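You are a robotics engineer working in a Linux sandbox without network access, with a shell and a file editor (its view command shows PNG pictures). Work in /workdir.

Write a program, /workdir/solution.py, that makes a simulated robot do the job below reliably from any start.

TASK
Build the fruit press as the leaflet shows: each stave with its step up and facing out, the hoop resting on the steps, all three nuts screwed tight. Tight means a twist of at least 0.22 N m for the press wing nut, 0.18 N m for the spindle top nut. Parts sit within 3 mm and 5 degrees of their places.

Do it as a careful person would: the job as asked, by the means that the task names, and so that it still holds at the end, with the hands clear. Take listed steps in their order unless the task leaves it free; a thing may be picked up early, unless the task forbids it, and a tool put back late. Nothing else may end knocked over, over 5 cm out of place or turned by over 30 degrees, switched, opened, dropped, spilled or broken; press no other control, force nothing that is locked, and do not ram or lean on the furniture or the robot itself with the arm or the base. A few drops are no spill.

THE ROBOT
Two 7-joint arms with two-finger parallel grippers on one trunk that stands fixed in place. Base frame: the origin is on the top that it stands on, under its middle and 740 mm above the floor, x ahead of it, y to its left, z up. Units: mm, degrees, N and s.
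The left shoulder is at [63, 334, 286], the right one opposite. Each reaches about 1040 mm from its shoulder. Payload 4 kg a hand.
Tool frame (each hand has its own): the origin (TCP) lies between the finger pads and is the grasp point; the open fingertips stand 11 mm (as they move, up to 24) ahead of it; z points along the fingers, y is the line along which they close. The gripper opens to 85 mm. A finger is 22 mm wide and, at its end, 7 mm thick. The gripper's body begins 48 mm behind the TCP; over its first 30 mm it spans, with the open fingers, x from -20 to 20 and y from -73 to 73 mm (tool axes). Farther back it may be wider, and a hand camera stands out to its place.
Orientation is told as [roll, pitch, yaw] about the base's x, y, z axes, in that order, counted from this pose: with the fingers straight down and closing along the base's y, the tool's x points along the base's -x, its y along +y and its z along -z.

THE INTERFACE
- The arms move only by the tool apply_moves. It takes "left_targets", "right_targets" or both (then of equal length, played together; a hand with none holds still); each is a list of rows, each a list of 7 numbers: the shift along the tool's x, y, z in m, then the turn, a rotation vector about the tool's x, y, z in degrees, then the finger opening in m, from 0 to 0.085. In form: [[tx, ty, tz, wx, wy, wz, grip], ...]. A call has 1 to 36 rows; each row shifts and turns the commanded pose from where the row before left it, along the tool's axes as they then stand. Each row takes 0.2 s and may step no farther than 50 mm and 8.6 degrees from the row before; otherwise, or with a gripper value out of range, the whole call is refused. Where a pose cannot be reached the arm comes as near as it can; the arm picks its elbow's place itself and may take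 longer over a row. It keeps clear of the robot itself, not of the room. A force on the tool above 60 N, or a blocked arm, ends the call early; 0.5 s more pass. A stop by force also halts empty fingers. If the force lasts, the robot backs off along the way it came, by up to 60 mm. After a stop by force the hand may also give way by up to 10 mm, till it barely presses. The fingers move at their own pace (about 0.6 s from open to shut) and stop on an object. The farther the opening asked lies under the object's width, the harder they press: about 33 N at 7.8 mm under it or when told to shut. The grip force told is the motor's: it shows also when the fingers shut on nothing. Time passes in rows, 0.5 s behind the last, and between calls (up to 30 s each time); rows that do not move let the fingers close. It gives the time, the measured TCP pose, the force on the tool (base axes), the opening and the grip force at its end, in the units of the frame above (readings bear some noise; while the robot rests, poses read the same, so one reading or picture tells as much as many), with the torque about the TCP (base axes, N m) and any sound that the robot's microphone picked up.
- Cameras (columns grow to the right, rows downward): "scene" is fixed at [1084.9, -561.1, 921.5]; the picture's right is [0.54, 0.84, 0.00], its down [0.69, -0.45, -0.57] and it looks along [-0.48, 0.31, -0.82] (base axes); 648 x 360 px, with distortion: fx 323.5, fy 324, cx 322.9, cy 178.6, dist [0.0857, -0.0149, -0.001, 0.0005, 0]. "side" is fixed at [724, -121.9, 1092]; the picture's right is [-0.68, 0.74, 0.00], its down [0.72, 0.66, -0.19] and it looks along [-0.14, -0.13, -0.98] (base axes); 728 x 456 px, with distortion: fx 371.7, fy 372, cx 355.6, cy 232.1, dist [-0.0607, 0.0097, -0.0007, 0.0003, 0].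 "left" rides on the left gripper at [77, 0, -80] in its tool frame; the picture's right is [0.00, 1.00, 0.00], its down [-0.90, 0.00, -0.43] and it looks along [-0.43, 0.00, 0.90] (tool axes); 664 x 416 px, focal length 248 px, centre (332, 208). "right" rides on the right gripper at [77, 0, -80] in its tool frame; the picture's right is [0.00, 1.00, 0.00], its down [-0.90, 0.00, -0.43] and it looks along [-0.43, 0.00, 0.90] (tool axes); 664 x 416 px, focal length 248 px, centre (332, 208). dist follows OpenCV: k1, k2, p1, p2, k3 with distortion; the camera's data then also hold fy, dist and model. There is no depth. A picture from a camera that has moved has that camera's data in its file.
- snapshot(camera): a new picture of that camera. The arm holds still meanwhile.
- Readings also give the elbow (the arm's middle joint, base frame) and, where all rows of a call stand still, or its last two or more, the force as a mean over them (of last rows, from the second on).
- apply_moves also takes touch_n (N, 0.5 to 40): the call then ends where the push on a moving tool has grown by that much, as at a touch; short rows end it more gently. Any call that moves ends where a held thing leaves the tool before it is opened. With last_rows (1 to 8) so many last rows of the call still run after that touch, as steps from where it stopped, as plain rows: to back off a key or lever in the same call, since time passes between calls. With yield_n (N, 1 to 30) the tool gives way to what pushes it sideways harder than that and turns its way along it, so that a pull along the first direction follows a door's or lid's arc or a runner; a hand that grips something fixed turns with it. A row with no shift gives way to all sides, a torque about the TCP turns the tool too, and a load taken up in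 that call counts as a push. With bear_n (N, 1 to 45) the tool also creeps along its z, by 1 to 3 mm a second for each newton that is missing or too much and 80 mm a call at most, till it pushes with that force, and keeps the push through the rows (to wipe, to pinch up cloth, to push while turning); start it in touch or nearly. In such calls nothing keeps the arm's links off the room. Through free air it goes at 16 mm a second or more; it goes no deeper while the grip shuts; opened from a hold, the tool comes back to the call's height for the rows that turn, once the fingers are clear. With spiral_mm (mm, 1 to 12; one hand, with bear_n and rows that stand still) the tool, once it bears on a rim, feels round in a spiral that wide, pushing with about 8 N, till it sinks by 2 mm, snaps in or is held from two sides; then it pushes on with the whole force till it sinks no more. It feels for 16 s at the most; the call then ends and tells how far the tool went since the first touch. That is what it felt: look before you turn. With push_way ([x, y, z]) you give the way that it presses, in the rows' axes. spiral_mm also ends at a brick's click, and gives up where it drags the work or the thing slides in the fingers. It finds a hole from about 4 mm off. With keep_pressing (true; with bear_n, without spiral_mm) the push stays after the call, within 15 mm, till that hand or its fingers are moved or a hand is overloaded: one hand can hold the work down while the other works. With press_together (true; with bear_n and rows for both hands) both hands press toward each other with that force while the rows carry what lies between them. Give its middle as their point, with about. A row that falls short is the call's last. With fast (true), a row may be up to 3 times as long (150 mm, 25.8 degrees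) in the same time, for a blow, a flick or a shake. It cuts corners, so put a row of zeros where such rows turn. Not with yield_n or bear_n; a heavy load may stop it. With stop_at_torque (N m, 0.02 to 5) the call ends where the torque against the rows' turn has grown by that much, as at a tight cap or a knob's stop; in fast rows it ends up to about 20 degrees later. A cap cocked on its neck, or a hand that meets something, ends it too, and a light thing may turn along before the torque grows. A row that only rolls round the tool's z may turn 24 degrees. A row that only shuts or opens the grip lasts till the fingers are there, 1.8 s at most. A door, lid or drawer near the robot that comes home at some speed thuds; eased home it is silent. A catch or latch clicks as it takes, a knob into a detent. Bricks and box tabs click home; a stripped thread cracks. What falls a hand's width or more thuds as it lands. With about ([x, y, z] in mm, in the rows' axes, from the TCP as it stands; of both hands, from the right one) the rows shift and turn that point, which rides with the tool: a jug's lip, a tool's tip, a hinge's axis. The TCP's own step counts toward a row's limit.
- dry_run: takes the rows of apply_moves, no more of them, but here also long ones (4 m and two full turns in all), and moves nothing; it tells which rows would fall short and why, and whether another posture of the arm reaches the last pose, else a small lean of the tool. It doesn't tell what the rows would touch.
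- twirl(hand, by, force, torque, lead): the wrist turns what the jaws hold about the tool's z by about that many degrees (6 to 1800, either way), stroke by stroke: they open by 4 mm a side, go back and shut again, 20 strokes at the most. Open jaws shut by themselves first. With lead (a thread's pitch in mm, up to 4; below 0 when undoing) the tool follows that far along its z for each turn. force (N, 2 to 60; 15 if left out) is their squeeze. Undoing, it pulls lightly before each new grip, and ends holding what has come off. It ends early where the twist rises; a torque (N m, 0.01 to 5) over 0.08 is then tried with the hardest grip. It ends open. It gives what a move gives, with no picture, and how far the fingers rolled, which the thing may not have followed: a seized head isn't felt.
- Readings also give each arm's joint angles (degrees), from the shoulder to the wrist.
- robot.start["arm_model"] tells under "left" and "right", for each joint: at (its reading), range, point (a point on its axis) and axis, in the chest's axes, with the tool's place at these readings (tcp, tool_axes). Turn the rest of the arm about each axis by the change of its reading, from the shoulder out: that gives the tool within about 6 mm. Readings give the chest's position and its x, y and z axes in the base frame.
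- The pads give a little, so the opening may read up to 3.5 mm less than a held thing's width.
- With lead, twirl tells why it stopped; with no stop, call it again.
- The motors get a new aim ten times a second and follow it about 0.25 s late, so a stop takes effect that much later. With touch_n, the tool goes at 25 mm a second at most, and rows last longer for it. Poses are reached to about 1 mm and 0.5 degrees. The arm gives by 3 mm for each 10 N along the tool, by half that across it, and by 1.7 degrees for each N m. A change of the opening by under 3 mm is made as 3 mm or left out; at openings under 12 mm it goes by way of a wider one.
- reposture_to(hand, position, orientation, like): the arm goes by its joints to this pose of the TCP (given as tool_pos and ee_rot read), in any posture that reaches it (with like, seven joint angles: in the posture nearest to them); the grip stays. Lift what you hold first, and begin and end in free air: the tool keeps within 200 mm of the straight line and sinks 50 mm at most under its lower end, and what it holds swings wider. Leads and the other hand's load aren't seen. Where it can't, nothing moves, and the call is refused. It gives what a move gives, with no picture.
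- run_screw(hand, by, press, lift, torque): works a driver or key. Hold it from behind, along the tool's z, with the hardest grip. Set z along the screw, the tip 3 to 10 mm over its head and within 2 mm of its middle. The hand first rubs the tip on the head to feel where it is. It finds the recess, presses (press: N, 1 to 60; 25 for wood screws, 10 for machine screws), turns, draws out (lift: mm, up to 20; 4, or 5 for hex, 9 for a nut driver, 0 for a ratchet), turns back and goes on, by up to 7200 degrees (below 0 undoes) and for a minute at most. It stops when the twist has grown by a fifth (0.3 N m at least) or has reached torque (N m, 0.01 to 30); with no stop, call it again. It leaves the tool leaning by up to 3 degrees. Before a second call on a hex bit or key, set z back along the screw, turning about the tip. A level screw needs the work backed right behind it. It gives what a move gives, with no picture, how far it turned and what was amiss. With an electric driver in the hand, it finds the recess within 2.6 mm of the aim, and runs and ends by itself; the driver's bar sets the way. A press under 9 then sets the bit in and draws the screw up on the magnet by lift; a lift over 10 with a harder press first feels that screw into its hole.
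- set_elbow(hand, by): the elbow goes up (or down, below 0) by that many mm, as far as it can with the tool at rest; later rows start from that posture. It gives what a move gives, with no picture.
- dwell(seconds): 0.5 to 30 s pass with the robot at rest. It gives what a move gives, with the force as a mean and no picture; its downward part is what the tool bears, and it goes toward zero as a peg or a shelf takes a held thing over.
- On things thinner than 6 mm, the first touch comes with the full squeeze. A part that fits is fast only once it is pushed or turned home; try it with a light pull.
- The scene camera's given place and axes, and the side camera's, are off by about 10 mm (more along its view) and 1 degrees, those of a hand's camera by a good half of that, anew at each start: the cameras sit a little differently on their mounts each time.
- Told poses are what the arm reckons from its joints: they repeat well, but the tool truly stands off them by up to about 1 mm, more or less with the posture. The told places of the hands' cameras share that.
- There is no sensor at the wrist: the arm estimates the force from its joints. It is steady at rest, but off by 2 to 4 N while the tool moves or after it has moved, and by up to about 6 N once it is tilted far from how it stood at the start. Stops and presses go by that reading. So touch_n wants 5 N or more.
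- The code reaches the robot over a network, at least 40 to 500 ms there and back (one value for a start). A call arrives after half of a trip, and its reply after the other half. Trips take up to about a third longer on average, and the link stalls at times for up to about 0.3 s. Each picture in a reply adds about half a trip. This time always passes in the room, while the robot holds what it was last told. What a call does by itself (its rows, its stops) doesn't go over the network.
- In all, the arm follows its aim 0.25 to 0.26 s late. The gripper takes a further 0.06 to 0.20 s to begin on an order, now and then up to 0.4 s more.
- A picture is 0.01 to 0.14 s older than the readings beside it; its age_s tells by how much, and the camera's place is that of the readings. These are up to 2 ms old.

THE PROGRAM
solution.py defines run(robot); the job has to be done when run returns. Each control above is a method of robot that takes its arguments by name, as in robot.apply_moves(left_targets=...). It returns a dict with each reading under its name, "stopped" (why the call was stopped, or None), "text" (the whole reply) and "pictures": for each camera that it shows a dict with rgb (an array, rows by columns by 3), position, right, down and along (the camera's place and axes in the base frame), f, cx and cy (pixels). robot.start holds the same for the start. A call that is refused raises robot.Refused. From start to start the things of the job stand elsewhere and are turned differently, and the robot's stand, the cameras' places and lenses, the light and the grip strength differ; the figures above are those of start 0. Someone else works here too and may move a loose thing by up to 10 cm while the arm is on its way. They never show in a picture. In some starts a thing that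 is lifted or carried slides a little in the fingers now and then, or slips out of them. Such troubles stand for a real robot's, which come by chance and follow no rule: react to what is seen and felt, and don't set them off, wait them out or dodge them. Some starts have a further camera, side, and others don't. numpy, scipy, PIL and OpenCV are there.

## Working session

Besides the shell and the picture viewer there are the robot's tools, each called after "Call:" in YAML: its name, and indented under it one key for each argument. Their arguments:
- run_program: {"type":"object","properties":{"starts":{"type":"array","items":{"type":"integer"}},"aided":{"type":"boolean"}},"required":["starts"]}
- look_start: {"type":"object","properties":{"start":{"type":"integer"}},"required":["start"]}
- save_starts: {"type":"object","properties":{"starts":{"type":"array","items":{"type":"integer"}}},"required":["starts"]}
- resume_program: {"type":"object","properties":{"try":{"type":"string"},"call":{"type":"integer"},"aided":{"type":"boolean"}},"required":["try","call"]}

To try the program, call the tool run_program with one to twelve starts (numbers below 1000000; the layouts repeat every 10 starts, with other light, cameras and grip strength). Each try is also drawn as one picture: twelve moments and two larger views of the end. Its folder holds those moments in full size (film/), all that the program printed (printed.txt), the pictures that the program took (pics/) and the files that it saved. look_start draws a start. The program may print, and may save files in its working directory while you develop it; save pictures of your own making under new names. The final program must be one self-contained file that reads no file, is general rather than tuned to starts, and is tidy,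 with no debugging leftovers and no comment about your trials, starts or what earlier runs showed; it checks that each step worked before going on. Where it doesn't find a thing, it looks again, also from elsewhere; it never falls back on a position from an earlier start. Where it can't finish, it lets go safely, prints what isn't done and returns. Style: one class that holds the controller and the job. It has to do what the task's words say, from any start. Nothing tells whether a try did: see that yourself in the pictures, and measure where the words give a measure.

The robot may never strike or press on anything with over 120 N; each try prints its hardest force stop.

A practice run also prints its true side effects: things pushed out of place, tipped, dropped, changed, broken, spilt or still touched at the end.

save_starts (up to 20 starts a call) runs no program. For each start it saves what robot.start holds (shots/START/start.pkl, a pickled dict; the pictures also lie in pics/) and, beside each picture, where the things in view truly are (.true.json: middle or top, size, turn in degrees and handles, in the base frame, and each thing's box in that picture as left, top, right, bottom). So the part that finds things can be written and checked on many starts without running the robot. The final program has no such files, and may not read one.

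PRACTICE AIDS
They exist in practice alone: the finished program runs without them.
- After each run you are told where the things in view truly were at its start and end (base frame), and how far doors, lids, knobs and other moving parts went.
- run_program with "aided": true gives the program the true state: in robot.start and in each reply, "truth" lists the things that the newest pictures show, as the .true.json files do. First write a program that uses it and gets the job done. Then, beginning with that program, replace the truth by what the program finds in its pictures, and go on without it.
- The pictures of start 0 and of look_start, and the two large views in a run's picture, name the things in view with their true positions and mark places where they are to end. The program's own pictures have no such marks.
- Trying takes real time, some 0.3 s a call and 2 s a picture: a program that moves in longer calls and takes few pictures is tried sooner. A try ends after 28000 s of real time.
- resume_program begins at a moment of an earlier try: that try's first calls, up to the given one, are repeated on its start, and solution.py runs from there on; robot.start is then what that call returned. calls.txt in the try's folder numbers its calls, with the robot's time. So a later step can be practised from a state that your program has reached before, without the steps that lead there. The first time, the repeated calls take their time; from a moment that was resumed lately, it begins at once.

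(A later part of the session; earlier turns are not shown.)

```bash
cd /workdir && cat src/a_geometry.py src/b_parts.py src/c_vision.py
```

```text
"""Builds the fruit press: ring, staves, hoop, plunger, beam, wing nuts, turning bar, top nut.

Units are mm, degrees and N. Poses are 4 x 4 matrices in the robot's base frame.
"""
from itertools import combinations, product
from types import SimpleNamespace as Record

import cv2
import numpy as np
from scipy import ndimage
from scipy.optimize import least_squares
from scipy.spatial import ConvexHull
from scipy.spatial.transform import Rotation

X, Y, Z = np.eye(3)


# ---------------------------------------------------------------- poses

def unit(v):
    v = np.asarray(v, float)
    return v / np.maximum(np.linalg.norm(v, axis=-1, keepdims=True), 1e-12)


def shift(x=0.0, y=0.0, z=0.0):
    T = np.eye(4)
    T[:3, 3] = x, y, z
    return T


def turn(axis, angle=1.0):
    """Turn by the rotation vector axis * angle."""
    T = np.eye(4)
    T[:3, :3] = cv2.Rodrigues(np.radians(np.asarray(axis, float) * angle))[0]
    return T


def frame(origin, z, x):
    """Pose at origin with this z axis, and its x axis as near to x as can be."""
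    T = shift(*origin)
    z = unit(z)
    y = unit(np.cross(z, x))
    T[:3, :3] = np.stack([np.cross(y, z), y, z], axis=1)
    return T


def inverse(T):
    return np.linalg.inv(T)


def place(T, points):
    return np.asarray(points, float) @ T[:3, :3].T + T[:3, 3]


def place_balls(poses, balls):
    """The balls (rows of centre and radius) as they lie at each of these poses."""
    centres = balls[:, :3] @ poses[:, :3, :3].transpose(0, 2, 1) + poses[:, None, :3, 3]
    return np.dstack([centres, np.broadcast_to(balls[:, 3], centres.shape[:2])])


def about(point, T):
    """The turn T, made about a point."""
    return shift(*point) @ T @ shift(*-np.asarray(point, float))


def rotation_vector(R):
    return Rotation.from_matrix(R[:3, :3]).as_rotvec(degrees=True)


def heading(angle):
    return np.array([np.cos(np.radians(angle)), np.sin(np.radians(angle)), 0.0])


def bearing(v):
    return float(np.degrees(np.arctan2(v[1], v[0])))


def angle_between(a, b):
    return float(np.degrees(np.arccos(np.clip(unit(a) @ unit(b), -1, 1))))


def wrap(angle, period=360.0):
    return (angle + period / 2) % period - period / 2


def distance(a, b):
    return float(np.linalg.norm(np.asarray(a, float) - b))


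def level(T):
    """The upright pose with the same origin and heading."""
    return shift(*T[:3, 3]) @ turn(Z, bearing(T[:3, 0]))


def blend(A, B, stride=40.0, swing=8.0, long_way=False):
    """Poses after A up to B: z leans over the short way, while the pose rolls about it."""
    lean = unit(np.cross(A[:3, 2], B[:3, 2])) * angle_between(A[:3, 2], B[:3, 2])
    roll = bearing((turn(lean) @ A)[:3, :3].T @ B[:3, 0])
    if long_way:
        roll -= np.copysign(360, roll)
    count = int(max(distance(A[:3, 3], B[:3, 3]) / stride, np.hypot(np.linalg.norm(lean), roll) / swing)) + 1
    shares = np.arange(1, count + 1)[:, None] / count
    leans, rolls = (Rotation.from_rotvec(shares * v, degrees=True).as_matrix() for v in (lean, roll * Z))
    poses = np.tile(np.eye(4), (count, 1, 1))
    poses[:, :3, :3] = leans @ A[:3, :3] @ rolls
    poses[:, :3, 3] = A[:3, 3] + shares * (B[:3, 3] - A[:3, 3])
    return poses


def through(start, poses, **steps):
    """The way from start through these poses, in small steps."""
    return np.concatenate([blend(A, B, **steps) for A, B in zip([start, *poses], poses)])


def apart(A, B):
    """Distance and angle between two poses."""
    return distance(A[:3, 3], B[:3, 3]), float(np.linalg.norm(rotation_vector(inverse(A) @ B)))


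# ---------------------------------------------------------------- shapes
#
# A shape holds what a camera can see of a thing and what a hand can bump into:
#   edges   rows of point, direction and the normals of the two faces that meet there
#   cones   rows of two axis points and two radii, whose outlines depend on the view
#   solids  convex pieces, each an array of corner points

def shape(edges=(), cones=(), solids=()):
    return Record(edges=np.reshape(edges, (-1, 4, 3)), cones=np.reshape(cones, (-1, 8)),
                  solids=[np.asarray(s, float) for s in solids], hulls=None)


def join(*shapes):
    return shape(np.concatenate([s.edges for s in shapes]), np.concatenate([s.cones for s in shapes]),
                 [solid for s in shapes for solid in s.solids])


def moved(s, T):
    edges = s.edges @ T[:3, :3].T
    edges[:, 0] += T[:3, 3]
    cones = np.c_[place(T, s.cones[:, :3]), place(T, s.cones[:, 3:6]), s.cones[:, 6:]]
    return shape(edges, cones, [place(T, solid) for solid in s.solids])


def bulk(s):
    """The shape without anything to match in a picture."""
    return shape(solids=s.solids)


def line(a, b, n1, n2, step):
    a, b = np.asarray(a, float), np.asarray(b, float)
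    count = max(1, round(distance(a, b) / step))
    return [(a + (b - a) * (i + 0.5) / count, unit(b - a), n1, n2) for i in range(count)]


def rectangle(width, depth, x=0.0, y=0.0):
    return np.array([(-1, -1), (1, -1), (1, 1), (-1, 1)]) * (width / 2, depth / 2) + (x, y)


def circle(radius, count=24, x=0.0, y=0.0):
    angles = np.linspace(0, 2 * np.pi, count, endpoint=False)
    return np.c_[x + radius * np.cos(angles), y + radius * np.sin(angles)]


def rim(outline, z, face=1, hole=False, step=3.0):
    """Edges round an anticlockwise outline on a face that looks up (1) or down (-1)."""
    edges = []
    for a, b in zip(outline, np.roll(outline, -1, axis=0)):
        side = unit([b[1] - a[1], a[0] - b[0], 0])
        edges += line([*a, z], [*b, z], face * Z, face * Z if hole else side, step)
    return shape(edges)


def prism(outline, z0, z1, step=3.0, foot=True):
    """A convex anticlockwise outline drawn up from z0 to z1."""
    outline = np.asarray(outline, float)
    sides = np.roll(outline, -1, axis=0) - outline
    normals = unit(np.c_[sides[:, 1], -sides[:, 0], np.zeros(len(sides))])
    edges = []
    for corner, n1, n2 in zip(outline, normals, np.roll(normals, 1, axis=0)):
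        if n1 @ n2 < 0.85:
            edges += line([*corner, z0], [*corner, z1], n1, n2, step)
    body = shape(edges, solids=[[(*corner, z) for corner in outline for z in (z0, z1)]])
    ends = [(z1, 1), (z0, -1)] if foot else [(z1, 1)]
    return join(body, *[rim(outline, z, face, step=step) for z, face in ends])


def box(width, depth, z0, z1, x=0.0, y=0.0, **options):
    return prism(rectangle(width, depth, x, y), z0, z1, **options)


def rod(r0, r1, z0, z1, ends=(1, -1), step=3.0):
    """A cylinder or cone on the z axis, with rims at the named ends (1 top, -1 foot)."""
    corners = [(*p, z) for r, z in ((r0, z0), (r1, z1)) for p in circle(r, 12 if r0 < 20 else 24)]
    body = shape(cones=[0, 0, z0, 0, 0, z1, r0, r1], solids=[corners])
    rims = [rim(circle(r, max(16, int(6.3 * r / step))), z, face, step=99)
            for r, z, face in ((r1, z1, 1), (r0, z0, -1)) if face in ends]
    return join(body, *rims)


def tube(inner, outer, z0, z1, step=3.0):
    count = int(6.3 * outer / step)
    sector = [(*(r * heading(a)[:2]), z) for r in (inner + 0.4, outer) for a in (-7.5, 7.5) for z in (z0, z1)]
    body = shape(cones=[0, 0, z0, 0, 0, z1, outer, outer],
                 solids=[place(turn(Z, a), sector) for a in range(0, 360, 15)])
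    return join(body, *[rim(circle(r, count), z, face, hole=r == inner, step=99)
                        for r in (inner, outer) for z, face in ((z1, 1), (z0, -1))])


def hulls(s):
    """Face planes, bounding boxes and bounding spheres of a shape's solids."""
    if s.hulls is None:
        faces = [np.unique(ConvexHull(solid).equations.round(4), axis=0) for solid in s.solids]
        most = max(len(f) for f in faces)
        centres = np.array([solid.mean(axis=0) for solid in s.solids])
        lows, highs = (np.array([end(solid, axis=0) for solid in s.solids]) for end in (np.min, np.max))
        s.hulls = Record(
            planes=np.array([np.vstack([f] + [f[:1]] * (most - len(f))) for f in faces]), centres=centres,
            lows=lows, highs=highs, low=lows.min(axis=0), high=highs.max(axis=0),
            radii=np.array([np.linalg.norm(solid - c, axis=1).max() for solid, c in zip(s.solids, centres)]))
    return s.hulls


def hidden(s, T, eye, points):
    """Which points the shape at pose T hides from the eye."""
    h, back = hulls(s), inverse(T)
    eye, points = place(back, eye), place(back, points)
    rays = points - eye
    along = np.clip((h.centres - eye) @ rays.T / (rays ** 2).sum(axis=1), 0, 1)
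    gaps = np.linalg.norm(eye + along[..., None] * rays - h.centres[:, None], axis=2)
    solid, ray = np.nonzero(gaps < h.radii[:, None])
    planes = h.planes[solid]
    start = planes[..., :3] @ eye + planes[..., 3] + 0.3
    slope = np.einsum("nfk,nk->nf", planes[..., :3], rays[ray])
    slope[slope == 0] = 1e-9
    cut = -start / slope
    enter = np.where(slope < 0, cut, 0).max(axis=1, initial=0)
    leave = np.where(slope > 0, cut, 1).min(axis=1, initial=1)
    result = np.zeros(len(points), bool)
    result[ray[enter < leave]] = True
    return result


def gaps_to(s, T, balls, enough):
    """For each set of balls (rows of centre and radius), its distance to the shape at pose T."""
    h = hulls(s)
    result = np.full(len(balls), float(enough))
    centres = place(inverse(T), balls[..., :3])
    outside = np.maximum(h.low - centres, centres - h.high).max(axis=-1)
    which, ball = np.nonzero(outside - balls[..., 3] < enough)
    centres, radii = centres[which, ball], balls[which, ball, 3]
    for planes, low, high in zip(h.planes, h.lows, h.highs):
        rough = np.linalg.norm(np.maximum(np.maximum(low - centres, centres - high), 0), axis=1)
        near = rough - radii < enough
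        if near.any():
            depth = (centres[near] @ planes[:, :3].T + planes[:, 3]).max(axis=1)
            np.minimum.at(result, which[near], np.where(depth > 0, np.maximum(depth, rough[near]), depth) - radii[near])
    return result


def visible_edges(s, T, eye, others=()):
    """Points and directions, in the shape's frame, of the edges and outlines that the eye sees."""
    local = place(inverse(T), eye)
    facing = (np.einsum("nfk,nk->nf", s.edges[:, 2:], unit(local - s.edges[:, 0])) > 0.03).any(axis=1)
    points, ways = [s.edges[facing, 0]], [s.edges[facing, 1]]
    for cone in s.cones:
        a, b, ra, rb = cone[:3], cone[3:6], cone[6], cone[7]
        axis, length = unit(b - a), distance(a, b)
        height = (local - a) @ axis
        out = local - a - height * axis
        cos = (ra + (rb - ra) * height / length) / max(np.linalg.norm(out), 1e-6)
        if abs(cos) < 0.97:
            count = max(2, int(length / 2.5))
            for side in (1, -1):
                radial = cos * unit(out) + side * np.sqrt(1 - cos ** 2) * np.cross(axis, unit(out))
                way = b - a + (rb - ra) * radial
                points.append(a + ra * radial + np.outer((np.arange(count) + 0.5) / count, way))
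                ways.append(np.tile(unit(way), (count, 1)))
    points, ways = np.concatenate(points), np.concatenate(ways)
    for other, pose in [(s, T), *others]:
        keep = ~hidden(other, pose, eye, place(T, points))
        points, ways = points[keep], ways[keep]
    return points, ways


# ---------------------------------------------------------------- the parts
#
# Each part's frame has z up as it stands in the finished press, with the origin in its foot.
# The base's x runs from post to post and its spout points along -y.

MAT_TOP, RAIL_TOP = 8.0, 21.0
PAN_FLOOR = 30.0
POST_X, POST_SHOULDER, POST_TOP = 82.0, 170.0, 203.0
RING_HEIGHT, SLOT_RADIUS = 17.0, 50.0
SLOT_ANGLES = tuple(range(18, 360, 36))
STAVE_HEIGHT, STAVE_STEP = 102.0, 88.0
HOOP_RADIUS, HOOP_HEIGHT = 54.5, 26.0
PLUNGER_HEIGHT = 92.0
BEAM_HEIGHT, SQUARE_FOOT, SQUARE_TOP, SPINDLE_TOP = 16.0, 60.5, 71.0, 86.5
BAR_HEIGHT = 12.0
TOP_NUT_RADIUS, TOP_NUT_HEIGHT = 13.4, 16.6


def slot_pose(angle):
    """A stave's pose in the ring's slot at this angle: its step looks along its own -y."""
    return turn(Z, angle + 90) @ shift(0, -SLOT_RADIUS)


def make_base(a=111.5, b=82.0, power=5.0, wall=5.0, top=37.9, low=22.0, post_x=POST_X, r=7.9, shoulder=167.0,
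              stud=3.9, cone=199.0):
    def oval(a, b):
        c = circle(1, 720)
        points = c * (a, b) / (np.abs(c) ** power).sum(axis=1, keepdims=True) ** (1 / power)
        return points[::10]

    pan = join(prism(oval(a, b), low, top, step=5), rim(oval(a - wall, b - wall), top, hole=True, step=5))
    at_spout = (np.abs(pan.edges[:, 0, 0]) < 12) & (pan.edges[:, 0, 1] < 0)
    walls = [[(*p, z) for p in (*oval(a, b)[[i, (i + 3) % 72]], *oval(a - wall, b - wall)[[i, (i + 3) % 72]])
              for z in (0, top)] for i in range(0, 72, 3)]
    floor = [(*p, z) for p in oval(a - wall, b - wall)[::3] for z in (0, PAN_FLOOR)]
    post = join(rod(r, r, PAN_FLOOR, shoulder, ends=(1,)), rod(stud, stud, shoulder, cone, ends=()),
                rod(stud, 2.0, cone, POST_TOP, ends=()))
    return join(shape(pan.edges[~at_spout], solids=walls + [floor]), box(20, 22, low + 2, top - 2, y=-b - 10.5),
                moved(post, shift(post_x)), moved(post, shift(-post_x)))


def make_ring(inner=40.0, outer=63.0, top=RING_HEIGHT, slot_w=24.0, slot_d=12.0, slot_r=SLOT_RADIUS, ear_w=26.0,
              ear_end=95.3, ear_top=10.0, hole=8.9, hole_x=POST_X):
    slots = [moved(rim(rectangle(slot_w, slot_d, y=-slot_r), top, hole=True), turn(Z, a + 90)) for a in SLOT_ANGLES]
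    ear = join(box(ear_end - 58, ear_w, 0, ear_top, x=(ear_end + 58) / 2),
               rim(circle(hole, 20, hole_x), ear_top, hole=True))
    return join(tube(inner, outer, 0, top), ear, moved(ear, turn(Z, 180)), *slots)


def make_stave(w=24.0, d=12.0, step=STAVE_STEP, top=STAVE_HEIGHT, tongue=6.0):
    return join(box(w, d, 1.4, step), bulk(box(w - 2.8, d - 2.8, 0, 1.4)), box(w, tongue, step, top, y=(d - tongue) / 2))


def make_hoop(inner=52.0, outer=55.8, top=HOOP_HEIGHT):
    return tube(inner, outer, 0, top)


def make_plunger(r=39.4, disc=15.6, stem=12.3, neck=89.0, cap=12.35, top=PLUNGER_HEIGHT):
    return join(rod(r, r, 0, disc), rod(stem, stem, disc, neck, ends=()), rod(cap, cap, neck, top))


def make_beam(length=195.5, width=28.0, top=BEAM_HEIGHT, hole=4.5, collar=13.2, collar_top=24.2, r=8.1, foot=-42.5,
              flange=9.5, flange_foot=55.3, square=10.0, stud=3.1, cone=82.5):
    holes = [rim(circle(hole, 16, x), top, hole=True) for x in (POST_X, -POST_X)]
    return join(box(length, width, 0, top), *holes, rod(r, r, foot, 0, ends=(-1,)), rod(collar, collar, top, collar_top),
                rod(r, r, collar_top, flange_foot, ends=()), rod(flange, flange, flange_foot, SQUARE_FOOT, step=2),
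                box(square, square, SQUARE_FOOT, SQUARE_TOP, step=2), rod(stud, stud, SQUARE_TOP, cone, ends=()),
                rod(stud, 1.5, cone, SPINDLE_TOP, ends=()))


def make_bar(hub=27.0, top=BAR_HEIGHT, hole=11.2, r=3.0, grip=5.85, neck=39.0, end=65.0):
    arm = join(rod(r, r, hub / 2, neck, ends=()), rod(grip, grip, neck, end - 3, ends=(-1,)),
               rod(grip, grip - 2.5, end - 3, end, ends=(1,)))
    holes = [rim(rectangle(hole, hole), z, face, hole=True, step=2) for z, face in ((top, 1), (0, -1))]
    return join(box(hub, hub, 0, top, step=2), *holes,
                *[moved(arm, shift(z=top / 2) @ turn(Y, a)) for a in (90, -90)])


def make_wing_nut(r=8.8, top=11.0, hole=3.8, thick=3.7, r1=12.5, z1=4.0, r2=20.9, z2=15.3, r3=19.2, z3=20.8, r4=13.6,
                  z4=21.7, z0=3.3, r5=7.2):
    outline = [(r5, z0), (r1, z1), (r2, z2), (r3, z3), (r4, z4), (r5, top)]
    wing = moved(prism(outline, -thick / 2, thick / 2, step=1.5), turn(X, 90))
    holes = [rim(circle(hole, 16), z, face, hole=True) for z, face in ((top, 1), (0, -1))]
    return join(rod(r, r, 0, top, step=1.5), *holes, wing, moved(wing, turn(Z, 180)))


def make_top_nut(r=TOP_NUT_RADIUS, top=TOP_NUT_HEIGHT, hole=3.8, collar=8.0, low=4.4):
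    holes = [rim(circle(hole, 16), z, face, hole=True) for z, face in ((top, 1), (0, -1))]
    return join(rod(r, r, low, top, step=1.5), rod(collar, collar, 0, low, ends=(-1,), step=1.5), *holes)


def make_rack(w=270.0, y0=-145.0, y1=135.0, rail_w=247.0, rail_d=21.5, rail_top=21.0, peg_x=110.0, peg_y=-110.0,
              peg_top=18.0, peg=3.2, block=19.0, rest_x=58.0, rest_w=12.0, rest_d=41.0, rest_top=59.0):
    """The rack's frame lies on the table amid its ten slots; the stave steps look along -y."""
    rails = [box(rail_w, rail_d, MAT_TOP, rail_top, y=y, step=6) for y in (35, -35)]
    pegs = [moved(rod(peg, peg, MAT_TOP, peg_top, ends=(1,)), shift(x, peg_y)) for x in (peg_x, -peg_x)]
    rests = [box(rest_w, rest_d, MAT_TOP, rest_top, x=x, y=107, step=6) for x in (rest_x, -rest_x)]
    return join(box(w, y1 - y0, 0, MAT_TOP, y=(y0 + y1) / 2, step=6), *rails, *pegs, *rests,
                box(block, block, MAT_TOP, 18, y=-110))


def make_mat(w=270.0, d=270.0):
    return box(w, d, 0, MAT_TOP, step=6)


def make_leaflet(w=442.0, h=306.0, lean=30.0):
    """A board that leans back toward +y on a wedge."""
    board = moved(box(w, 3, 0, h, y=1.5, step=8), turn(X, -lean))
    return join(board, shape(solids=[np.vstack([board.solids[0], board.solids[0] * (1, 1, 0)])]))


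def make_robot_stand(arms):
    """The camera mast and the arms' pedestals."""
    pedestals = [moved(rod(50, 50, 0, arm.points[1, 2] + 50), shift(*arm.points[0, :2])) for arm in arms]
    return bulk(join(rod(46, 46, 0, 52), rod(32, 32, 52, 210), rod(22, 22, 210, 1100), *pedestals))


RACK_SLOTS = [shift(x, y, MAT_TOP) for x in range(-104, 105, 52) for y in (-35, 35)]
RACK_BEAM = shift(0, 107, 53.6)

# ---------------------------------------------------------------- pictures
#
# A view holds a picture, its camera's pose (x right, y down, z along the view),
# its lens, and a mask of the pixels that the robot's own fingers leave free.

def make_view(picture, mount=np.eye(4)):
    rgb = picture["rgb"]
    told = frame(picture["position"], picture["along"], picture["right"])
    lab = cv2.cvtColor(rgb.astype(np.float32) / 255, cv2.COLOR_RGB2Lab)
    return Record(rgb=rgb, lab=cv2.GaussianBlur(lab, (0, 0), 0.6), told=told, pose=told @ mount,
                  focal=np.array([picture["f"], picture.get("fy", picture["f"])]),
                  centre=np.array([picture["cx"], picture["cy"]]) - 0.5,
                  dist=np.asarray(picture.get("dist", np.zeros(5)), float),
                  free=np.ones(rgb.shape[:2], np.uint8), slopes={}, maps=None)


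def project(view, points):
    local = place(inverse(view.pose), points)
    flat = local[..., :2] / np.maximum(local[..., 2:], 1.0)
    if view.dist.any():
        r2 = np.minimum((flat ** 2).sum(axis=-1, keepdims=True), 2.0)
        flat = flat * (1 + view.dist[0] * r2 + view.dist[1] * r2 ** 2)
    return np.where(local[..., 2:] > 1, flat * view.focal + view.centre, -1e4)


def sample(image, pixels, smooth=cv2.INTER_LINEAR):
    """The image at these pixels, zero outside."""
    flat = pixels.reshape(-1, 2).astype(np.float32)
    padded = np.zeros((len(flat) // 1024 + 1, 1024, 2), np.float32)
    padded.reshape(-1, 2)[:len(flat)] = np.clip(flat, -100, 5000)
    values = cv2.remap(image, padded, None, smooth)
    return values.reshape(-1, *image.shape[2:])[:len(flat)].reshape(pixels.shape[:-1] + image.shape[2:])


def in_sight(view, pixels, border=3):
    size = np.array(view.free.shape[::-1])
    inside = ((pixels > border) & (pixels < size - 1 - border)).all(axis=-1)
    return inside & (sample(view.free, pixels, cv2.INTER_NEAREST) > 0)


def edge_pixels(view, points, ways):
    """Pixels of edge points, and the normals of the edges there."""
    pixels = project(view, points)
    along = unit(project(view, points + 0.2 * ways) - pixels)
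    return pixels, np.stack([-along[..., 1], along[..., 0]], axis=-1)


def find_edges(view, pixels, normals, reach):
    """Offset along each normal to the likeliest edge within reach pixels, and its contrast."""
    steps = np.arange(-2 * np.ceil(reach) - 3, 2 * np.ceil(reach) + 4) / 2
    along = np.stack([normals[:, 1], -normals[:, 0]], axis=1)
    scan = pixels[:, None] + steps[:, None] * normals[:, None]
    profile = sum(sample(view.lab, scan + k * along[:, None], cv2.INTER_CUBIC) for k in (-1, 0, 1)) / 3
    slope = np.linalg.norm(profile[:, 2:] - profile[:, :-2], axis=2)
    before, middle, after = slope[:, :-2], slope[:, 1:-1], slope[:, 2:]
    steps = steps[2:-2]
    peak = (middle >= before) & (middle > after) & in_sight(view, scan[:, 2:-2])
    merit = np.where(peak, np.sqrt(middle) * np.exp(-(steps / reach) ** 2), 0)
    best = np.arange(len(pixels)), merit.argmax(axis=1)
    a, b, c = before[best], middle[best], after[best]
    offset = steps[best[1]] + 0.25 * np.clip((c - a) / np.maximum(2 * b - a - c, 1e-6), -1, 1)
    return offset, np.where(merit[best] > 0, b, 0)


def fit(s, T, views, spread, reaches=(8, 5, 3, 2, 1.5, 1.5), others=(), axes=None):
    """Move the shape from pose T till its edges lie on those in the views.

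    spread is how far the pose may be off, along and about the axes of the pose `axes`
    (by default the shape's own); 0 holds that freedom fixed. The result has the pose, the
    share of its edge points that found an edge, and their number.
    """
    spread = np.asarray(spread, float)
    axes = T if axes is None else axes
    grip = inverse(axes) @ T
    x = np.zeros(6)

    def pose(x):
        return axes @ shift(*x[:3] * spread[:3]) @ turn(x[3:] * spread[3:]) @ grip

    share, count = 0.0, 0
    for reach in reaches:
        now, slopes, offsets, contrasts = pose(x), [], [], []
        nudged = [pose(x + 1e-3 * e) for e in np.eye(6)]
        for view in views:
            points, ways = visible_edges(s, now, view.pose[:3, 3], others)
            pixels, normals = edge_pixels(view, place(now, points), ways @ now[:3, :3].T)
            seen = in_sight(view, pixels)
            points, pixels, normals = points[seen], pixels[seen], normals[seen]
            offset, contrast = find_edges(view, pixels, normals, reach)
            slopes.append(np.stack([((project(view, place(n, points)) - pixels) * normals).sum(axis=1) / 1e-3
                                    for n in nudged], axis=1))
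            offsets.append(offset)
            contrasts.append(contrast)
        slope, offset, contrast = map(np.concatenate, (slopes, offsets, contrasts))
        count = len(offset)
        if count < 8:
            return Record(pose=T, share=0.0, count=count)
        trust = contrast ** 2 / (contrast ** 2 + 3.0 ** 2)
        step = np.zeros(6)
        for scale in (0.6, 0.4, 0.3, 0.3):
            weight = trust / (1 + ((offset - slope @ step) / (scale * reach)) ** 2) ** 2
            normal = slope.T * weight @ slope + np.eye(6)
            step = np.linalg.solve(normal, slope.T @ (weight * offset) - x)
        x = x + step
        share = float(np.mean(trust * np.exp(-((offset - slope @ step) / 0.8) ** 2)))
    return Record(pose=pose(x), share=share, count=count)


def slope_map(view, blur):
    """Per pixel, the products of the colour slopes, scaled so that a clear edge counts 1."""
    if blur not in view.slopes:
        gx, gy = (cv2.Sobel(view.lab, cv2.CV_32F, *d, scale=0.125) for d in ((1, 0), (0, 1)))
        xx, xy, yy = ((a * b).sum(axis=2) for a, b in ((gx, gx), (gx, gy), (gy, gy)))
        products = np.dstack([xx - yy, 2 * xy]) * (view.free / (xx + yy + 3.0 ** 2))[..., None]
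        view.slopes[blur] = cv2.GaussianBlur(products.astype(np.float32), (0, 0), blur) * np.float32(1 + 0.6 * blur)
    return view.slopes[blur]


def sweep(s, poses, shifts, views, blur, others=(), most=200):
    """Score each pose at each shift by how well the shape's edges run along those in the views."""
    scores = np.zeros((len(poses), len(shifts)))
    for i, T in enumerate(poses):
        total = 1e-6
        for view in views:
            points, ways = visible_edges(s, T, view.pose[:3, 3], others)
            if not len(points):
                continue
            pick = np.linspace(0, len(points) - 1, min(most, len(points))).astype(int)
            points = place(T, points[pick])
            _, n = edge_pixels(view, points, ways[pick] @ T[:3, :3].T)
            pixels = project(view, points + shifts[:, None])
            doubled = np.c_[n[:, 0] ** 2 - n[:, 1] ** 2, 2 * n[:, 0] * n[:, 1]]
            scores[i] += (sample(slope_map(view, blur), pixels) * doubled).sum(axis=(1, 2))
            total = total + in_sight(view, pixels).sum(axis=1) + 0.15 * len(points)
        scores[i] /= total
    return scores


def search(s, poses, shifts, views, blur, spread, others=(), keep=6):
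    """Fits from the best of these poses and shifts, the best first."""
    scores = sweep(s, poses, shifts, views, blur, others, most=100)
    middle = shift(*(hulls(s).low + hulls(s).high) / 2)
    results = []
    for i in np.argsort(-scores.max(axis=1))[:keep]:
        T = shift(*shifts[scores[i].argmax()]) @ poses[i]
        results.append(fit(s, T, views, spread, (2.5 * blur, 1.7 * blur, 3, 2, 1.5), others, shift(*(T @ middle)[:3, 3])))
    return sorted(results, key=lambda result: -result.share)


def grid(radius, step, heights=(0,)):
    ticks = np.arange(-(radius // step), radius // step + 1) * step
    return np.array([p for p in product(ticks, ticks, heights) if np.hypot(*p[:2]) <= radius], float)
```

```bash
cd /workdir && cat src/d_arm.py src/d_grips.py
```

```text
# ---------------------------------------------------------------- arms and hands

HANDS = ("right", "left")
DOWN = np.diag([-1.0, 1.0, -1.0, 1.0])
CAMERA = frame([77, 0, -80], [-0.43, 0, 0.90], Y)
WIDE = 85.0
NEAREST, FARTHEST = 258.0, 722.0


def make_arm(start, hand):
    """The arm's joint points, joint axes and tool pose with all joints at zero."""
    model = start["arm_model"][hand]
    chest = frame(start["chest position"], start["chest axes"][2], start["chest axes"][0])
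    arm = Record(points=place(chest, model["point"]), axes=unit(model["axis"]) @ chest[:3, :3].T,
                 tool=chest @ frame(model["tcp"], model["tool_axes"][2], model["tool_axes"][0]))
    tools, points, axes = arm_chain(arm, -np.array([model["at"]]))
    return Record(points=points[0], axes=axes[0], tool=tools[0], limits=np.array(model["range"]),
                  wrist=place(inverse(tools[0]), points[0, 5]))


def arm_chain(arm, postures):
    """Tool poses, joint points and joint axes for rows of joint angles."""
    angles = np.radians(postures)[..., None, None]
    cross = np.cross(np.eye(3), arm.axes[:, None])
    links = np.tile(np.eye(4), (len(postures), 7, 1, 1))
    links[..., :3, :3] += np.sin(angles) * cross + (1 - np.cos(angles)) * (cross @ cross)
    links[..., :3, 3] = arm.points - np.einsum("njab,jb->nja", links[..., :3, :3], arm.points)
    for j in range(1, 7):
        links[:, j] = links[:, j - 1] @ links[:, j]
    points, axes = (np.einsum("njab,jb->nja", links[..., :3, :3], v) for v in (arm.points, arm.axes))
    return links[:, 6] @ arm.tool, points + links[..., :3, 3], axes


def follow(arm, postures, goals, rounds=2):
    """Postures that reach the goals with the least joint motion, as the robot chooses them."""
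    for _ in range(rounds):
        tools, points, axes = arm_chain(arm, postures)
        left = goals[:, :3, :3] @ tools[:, :3, :3].transpose(0, 2, 1)
        error = np.c_[(goals - tools)[:, :3, 3] / 1000, (left - left.transpose(0, 2, 1))[:, [2, 0, 1], [1, 2, 0]] / 2]
        slopes = np.dstack([np.cross(axes, tools[:, None, :3, 3] - points) / 1000, axes])
        normal = slopes.transpose(0, 2, 1) @ slopes + 1e-5 * np.eye(6)
        postures = postures + np.degrees(slopes @ np.linalg.solve(normal, error[..., None]))[..., 0]
    return postures


def track(arm, posture, way):
    postures = []
    for goal in way:
        posture = follow(arm, posture[None], goal[None])[0]
        postures.append(posture)
    return np.array(postures)


def stretch(arm, tools):
    """From the shoulder to the wrist, for each tool pose."""
    return tools[:, :3, :3] @ arm.wrist + tools[:, :3, 3] - arm.points[1]


def elbow_up(arm, tools):
    """The postures that reach these tool poses with the elbow at its highest."""
    def zyz(R):
        return np.degrees(np.c_[np.arctan2(R[:, 1, 2], R[:, 0, 2]), np.arccos(np.clip(R[:, 2, 2], -1, 1)),
                                np.arctan2(R[:, 2, 1], -R[:, 2, 0])])

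    upper, fore = distance(arm.points[3], arm.points[1]), distance(arm.points[5], arm.points[3])
    out = stretch(arm, tools)
    span = np.clip(np.linalg.norm(out, axis=1), upper - fore + 1, upper + fore - 1)
    lift = np.degrees(np.arccos((upper ** 2 + span ** 2 - fore ** 2) / (2 * upper * span)))
    bend = np.degrees(np.arccos((span ** 2 - upper ** 2 - fore ** 2) / (2 * upper * fore)))
    lean = np.degrees(np.arctan2(np.hypot(out[:, 0], out[:, 1]), out[:, 2])) - lift
    slew = np.degrees(np.arctan2(out[:, 1], out[:, 0]))
    forearm = Rotation.from_euler("ZY", np.c_[slew, lean + bend], degrees=True).as_matrix()
    wrist = zyz(forearm.transpose(0, 2, 1) @ tools[:, :3, :3] @ arm.tool[:3, :3].T)
    senses = np.sign(arm.axes.sum(axis=1))
    return follow(arm, np.c_[slew, lean, 0 * slew, bend, wrist] * senses, tools)


def leeway(arm, postures):
    """Degrees that each posture keeps from the joints' ends, a straight wrist and a straight elbow."""
    ends = np.minimum(postures - arm.limits[:, 0], arm.limits[:, 1] - postures)
    return np.min([(ends * (1, 1, 1, 2, 1, 1.5, 1)).min(axis=1), postures[:, 5] - 12, postures[:, 3] - 10], axis=0)


def within_reach(arm, tools, nearest, farthest):
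    """The poses, slid level toward or away from the shoulder till the arm reaches them."""
    out = stretch(arm, tools)
    flat = np.hypot(out[:, 0], out[:, 1])
    least, most = (np.sqrt(np.maximum(r ** 2 - out[:, 2] ** 2, 170 ** 2)) for r in (nearest, farthest))
    tools = tools.copy()
    tools[:, :2, 3] += out[:, :2] * (np.clip(flat, least, most) / flat - 1)[:, None]
    return tools


def arm_balls(arm, postures):
    """Balls along the upper arm and the forearm, for each posture."""
    points = arm_chain(arm, postures)[1]
    shares = np.linspace(0.2, 1, 9)[:, None]
    centres = np.hstack([points[:, [a]] + shares * (points[:, [b]] - points[:, [a]]) for a, b in ((1, 3), (3, 5))])
    return np.dstack([centres, np.full(centres.shape[:2], 52.0)])


def fingertip(gap):
    """How far the fingertips stand ahead of the TCP; they swing forward as they shut."""
    return np.sqrt(57.5 ** 2 - (gap / 2 - 5.7) ** 2) - 33


def hand_balls(gap):
    """Balls that fill the gripper, its camera and the wrist, in the tool's frame."""
    def fill(radius, xs, a, b, count):
        return [(x, y, z, radius) for x in xs for y, z in np.linspace(a, b, count)]

    y, tip = gap / 2, fingertip(gap)
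    finger = np.array(
        fill(0.5, (-10.5, 0, 10.5), (y + 0.5, tip - 0.5), (y + 6, tip - 0.5), 2)
        + fill(3.25, (-7.75, 0, 7.75), (y + 3.25, tip - 3.25), (y + 3.25, tip - 35), 7)
        + fill(3.5, (-7.5, 0, 7.5), (y + 7, tip - 9), (y + 10, tip - 35), 5)
        + fill(7, (-7, 7), (y + 12, tip - 40), (y + 25, tip - 51), 3)
        + fill(7, (-5, 5), (y + 25, tip - 51), (55 + gap / 12, -63 - gap / 3.5), 5)
        + fill(6.5, (-13, 0, 13), (y + 7.6, tip - 44.5), (13, -77), 6)
        + fill(10, (-10, 10), (8, -68), (45, -72), 4)
        + fill(22, (-9, 9), (0, -100), (20, -100), 2))
    body = (fill(43, (0,), (0, -128), (0, -310), 7) + fill(43, (45,), (0, -148), (0, -165), 2)
            + fill(26, (50, 83), (0, -104), (0, -104), 1) + fill(20, (-37,), (0, -98), (0, -118), 2))
    return np.vstack([finger, finger * (1, -1, 1, 1), body])


def outline_balls(s, spacing=7.0):
    """Small balls over a shape's corners, edges and rods."""
    rods = [np.linspace(cone[[0, 1, 2, 6]], cone[[3, 4, 5, 7]], 8)[1:-1] for cone in s.cones if cone[6] < 14]
    points = np.concatenate([*s.solids, s.edges[:, 0]])
    points = points[np.unique(np.round(points / spacing), axis=0, return_index=True)[1]]
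    return np.vstack([np.c_[points, np.full(len(points), 1.0)], *rods])


def mask_fingers(view, gap):
    """Mark the pixels of a hand camera's view that its own gripper covers."""
    balls = hand_balls(gap)
    centres = place(view.told @ inverse(CAMERA), balls[:, :3])
    depths = place(inverse(view.pose), centres)[:, 2]
    for pixel, depth, ball in zip(project(view, centres), depths, balls):
        if ball[3] < 15 and depth > 15:
            cv2.circle(view.free, np.int32(np.round(pixel)), int(view.focal[0] * (ball[3] + 1.8) / depth + 1), 0, -1)


# ---------------------------------------------------------------- ways to hold and to lay down the parts

LIFT = 30.0


def pinches(centre, closing, approach, width, tilts, bites, slides=(0,), spare=7.0, steepest=180, cost=0.0):
    """Grips across `closing`, tilted about it, whose fingertips pass the centre by each bite.

    A grip holds the tool's pose in the part's frame. Deep grips amid the pads cost least.
    Those tilted by no more than `steepest` will do for fitting the part.
    """
    grips = []
    for tilt, bite, slide, side in product(tilts, bites, slides, (1, -1)):
        z = turn(closing, tilt)[:3, :3] @ approach
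        x = np.cross(side * closing, z)
        grips.append(Record(pose=frame(np.add(centre, (bite - fingertip(width)) * z + slide * x), z, x), width=width,
                            opening=min(width + 2 * spare, WIDE),
                            cost=cost + (max(bites) - bite) / (np.ptp(bites) + 2) * 2 + abs(slide) * 0.15,
                            final=abs(tilt) <= steepest and (steepest > 0 or slide == 0)))
    return grips


def both_ways(*values):
    return sorted({*values, *(-v for v in values)})


def spun(step, end=360):
    return [turn(Z, a) for a in range(0, end, step)]


def attitudes(step):
    """Turns that point z every way, with half a turn of rolls for each."""
    return [turn(Z, heading) @ turn(X, lean) @ roll for lean in range(0, 181, step)
            for heading in np.linspace(0, 360, max(1, round(360 * np.sin(np.radians(lean)) / step)), endpoint=False)
            for roll in spun(step, 180)]


def lowest(s, T):
    return place(T, np.concatenate(s.solids))[:, 2].min()


def grounded(s, T, height=0.0):
    """The pose, raised or lowered till the shape's lowest point is at this height."""
    return shift(z=height - lowest(s, T)) @ T


def make_part(name, s, grips, twins, stands, cradles=()):
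    """A loose part.

    Its twins are the turns that leave it as it was, its stands the ways to set it down on the table,
    its cradles the places on the rack where it lies without rolling.
    """
    return Record(name=name, shape=s, grips=grips, twins=np.array(twins), stands=[grounded(s, T) for T in stands],
                  cradles=cradles, radius=np.linalg.norm(np.concatenate(s.solids)[:, :2], axis=1).max(), pose=None, in_hand=None)


def ring_part():
    grips = [grip for a in range(36, 145, 9) for grip in
             pinches(51.5 * heading(a) + 11 * Z, heading(a), -Z, 22, both_ways(0, 10, 18, 26, 34), (8, 6, 4, 2), spare=9)]
    return make_part("ring", make_ring(), grips, spun(180), spun(30, 180))


def stave_part():
    grips = pinches((0, 0, 80), Y, -Z, 12, both_ways(0, 8, 16, 24, 32), (22, 14, 7), both_ways(0, 4), spare=6)
    return make_part("stave", make_stave(), grips, spun(360), spun(30))


def hoop_part():
    grips = pinches((53.5, 0, 22), X, -Z, 4, both_ways(0, 10, 20, 30, 40), (16, 10, 6, 3), steepest=20)
    return make_part("hoop", make_hoop(), grips, spun(20), spun(360))


def plunger_part():
    grips = pinches((0, 0, 82), Y, -Z, 26, both_ways(0, 15, 30, 40, 50, 60), (14, 9), spare=6, steepest=15)
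    return make_part("plunger", make_plunger(), grips, spun(20), spun(360))


def beam_part():
    grips = [grip for closing in (X, Y)
             for grip in pinches((0, 0, 66), closing, -Z, 10, both_ways(0, 10, 20, 30), (4.5,), spare=10)]
    return make_part("beam", make_beam(), grips, spun(180), [])


def wing_nut_part():
    wing_tips = pinches((0, 0, 15.5), X, -Z, 42, range(-170, 181, 10), (9, 6, 4, 2.5), both_ways(0, 4, 7.5), steepest=0)
    hub_faces = pinches((0, 0, 5.5), Z, -Y, 11, range(-50, 51, 10), (-2, -3.6, -5), both_ways(0, 4, 7), 5, -1, 3)
    hub_sides = pinches((0, 0, 5.5), Y, -Z, 17.6, range(-150, 181, 30), (4, 1), spare=6, steepest=-1, cost=3)
    grips = wing_tips + hub_faces + hub_sides
    stands = [spin @ turn(X, lean) for spin in spun(30, 180) for lean in both_ways(0, 18, 90)]
    cradles = [shift(*slot[:2, 3], RAIL_TOP + 6.3) @ turn(Y, a) @ turn(Z, 90) @ shift(z=-5.5)
               for slot in RACK_SLOTS for a in (90, -90)]
    return make_part("wing nut", make_wing_nut(), grips, spun(180), stands, cradles)


def bar_part():
    grips = pinches((0, 0, 6), Y, -Z, 27, both_ways(0, 15, 30), (4, 2))
    return make_part("bar", make_bar(), grips, spun(180), spun(30, 180))


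def top_nut_part():
    grips = pinches((0, 0, 10.5), Y, -Z, 27, both_ways(0, 15, 30, 40, 50, 60), (7, 4.5, 2), both_ways(0, 4, 7), steepest=0)
    return make_part("top nut", make_top_nut(), grips, spun(20), spun(360))
```

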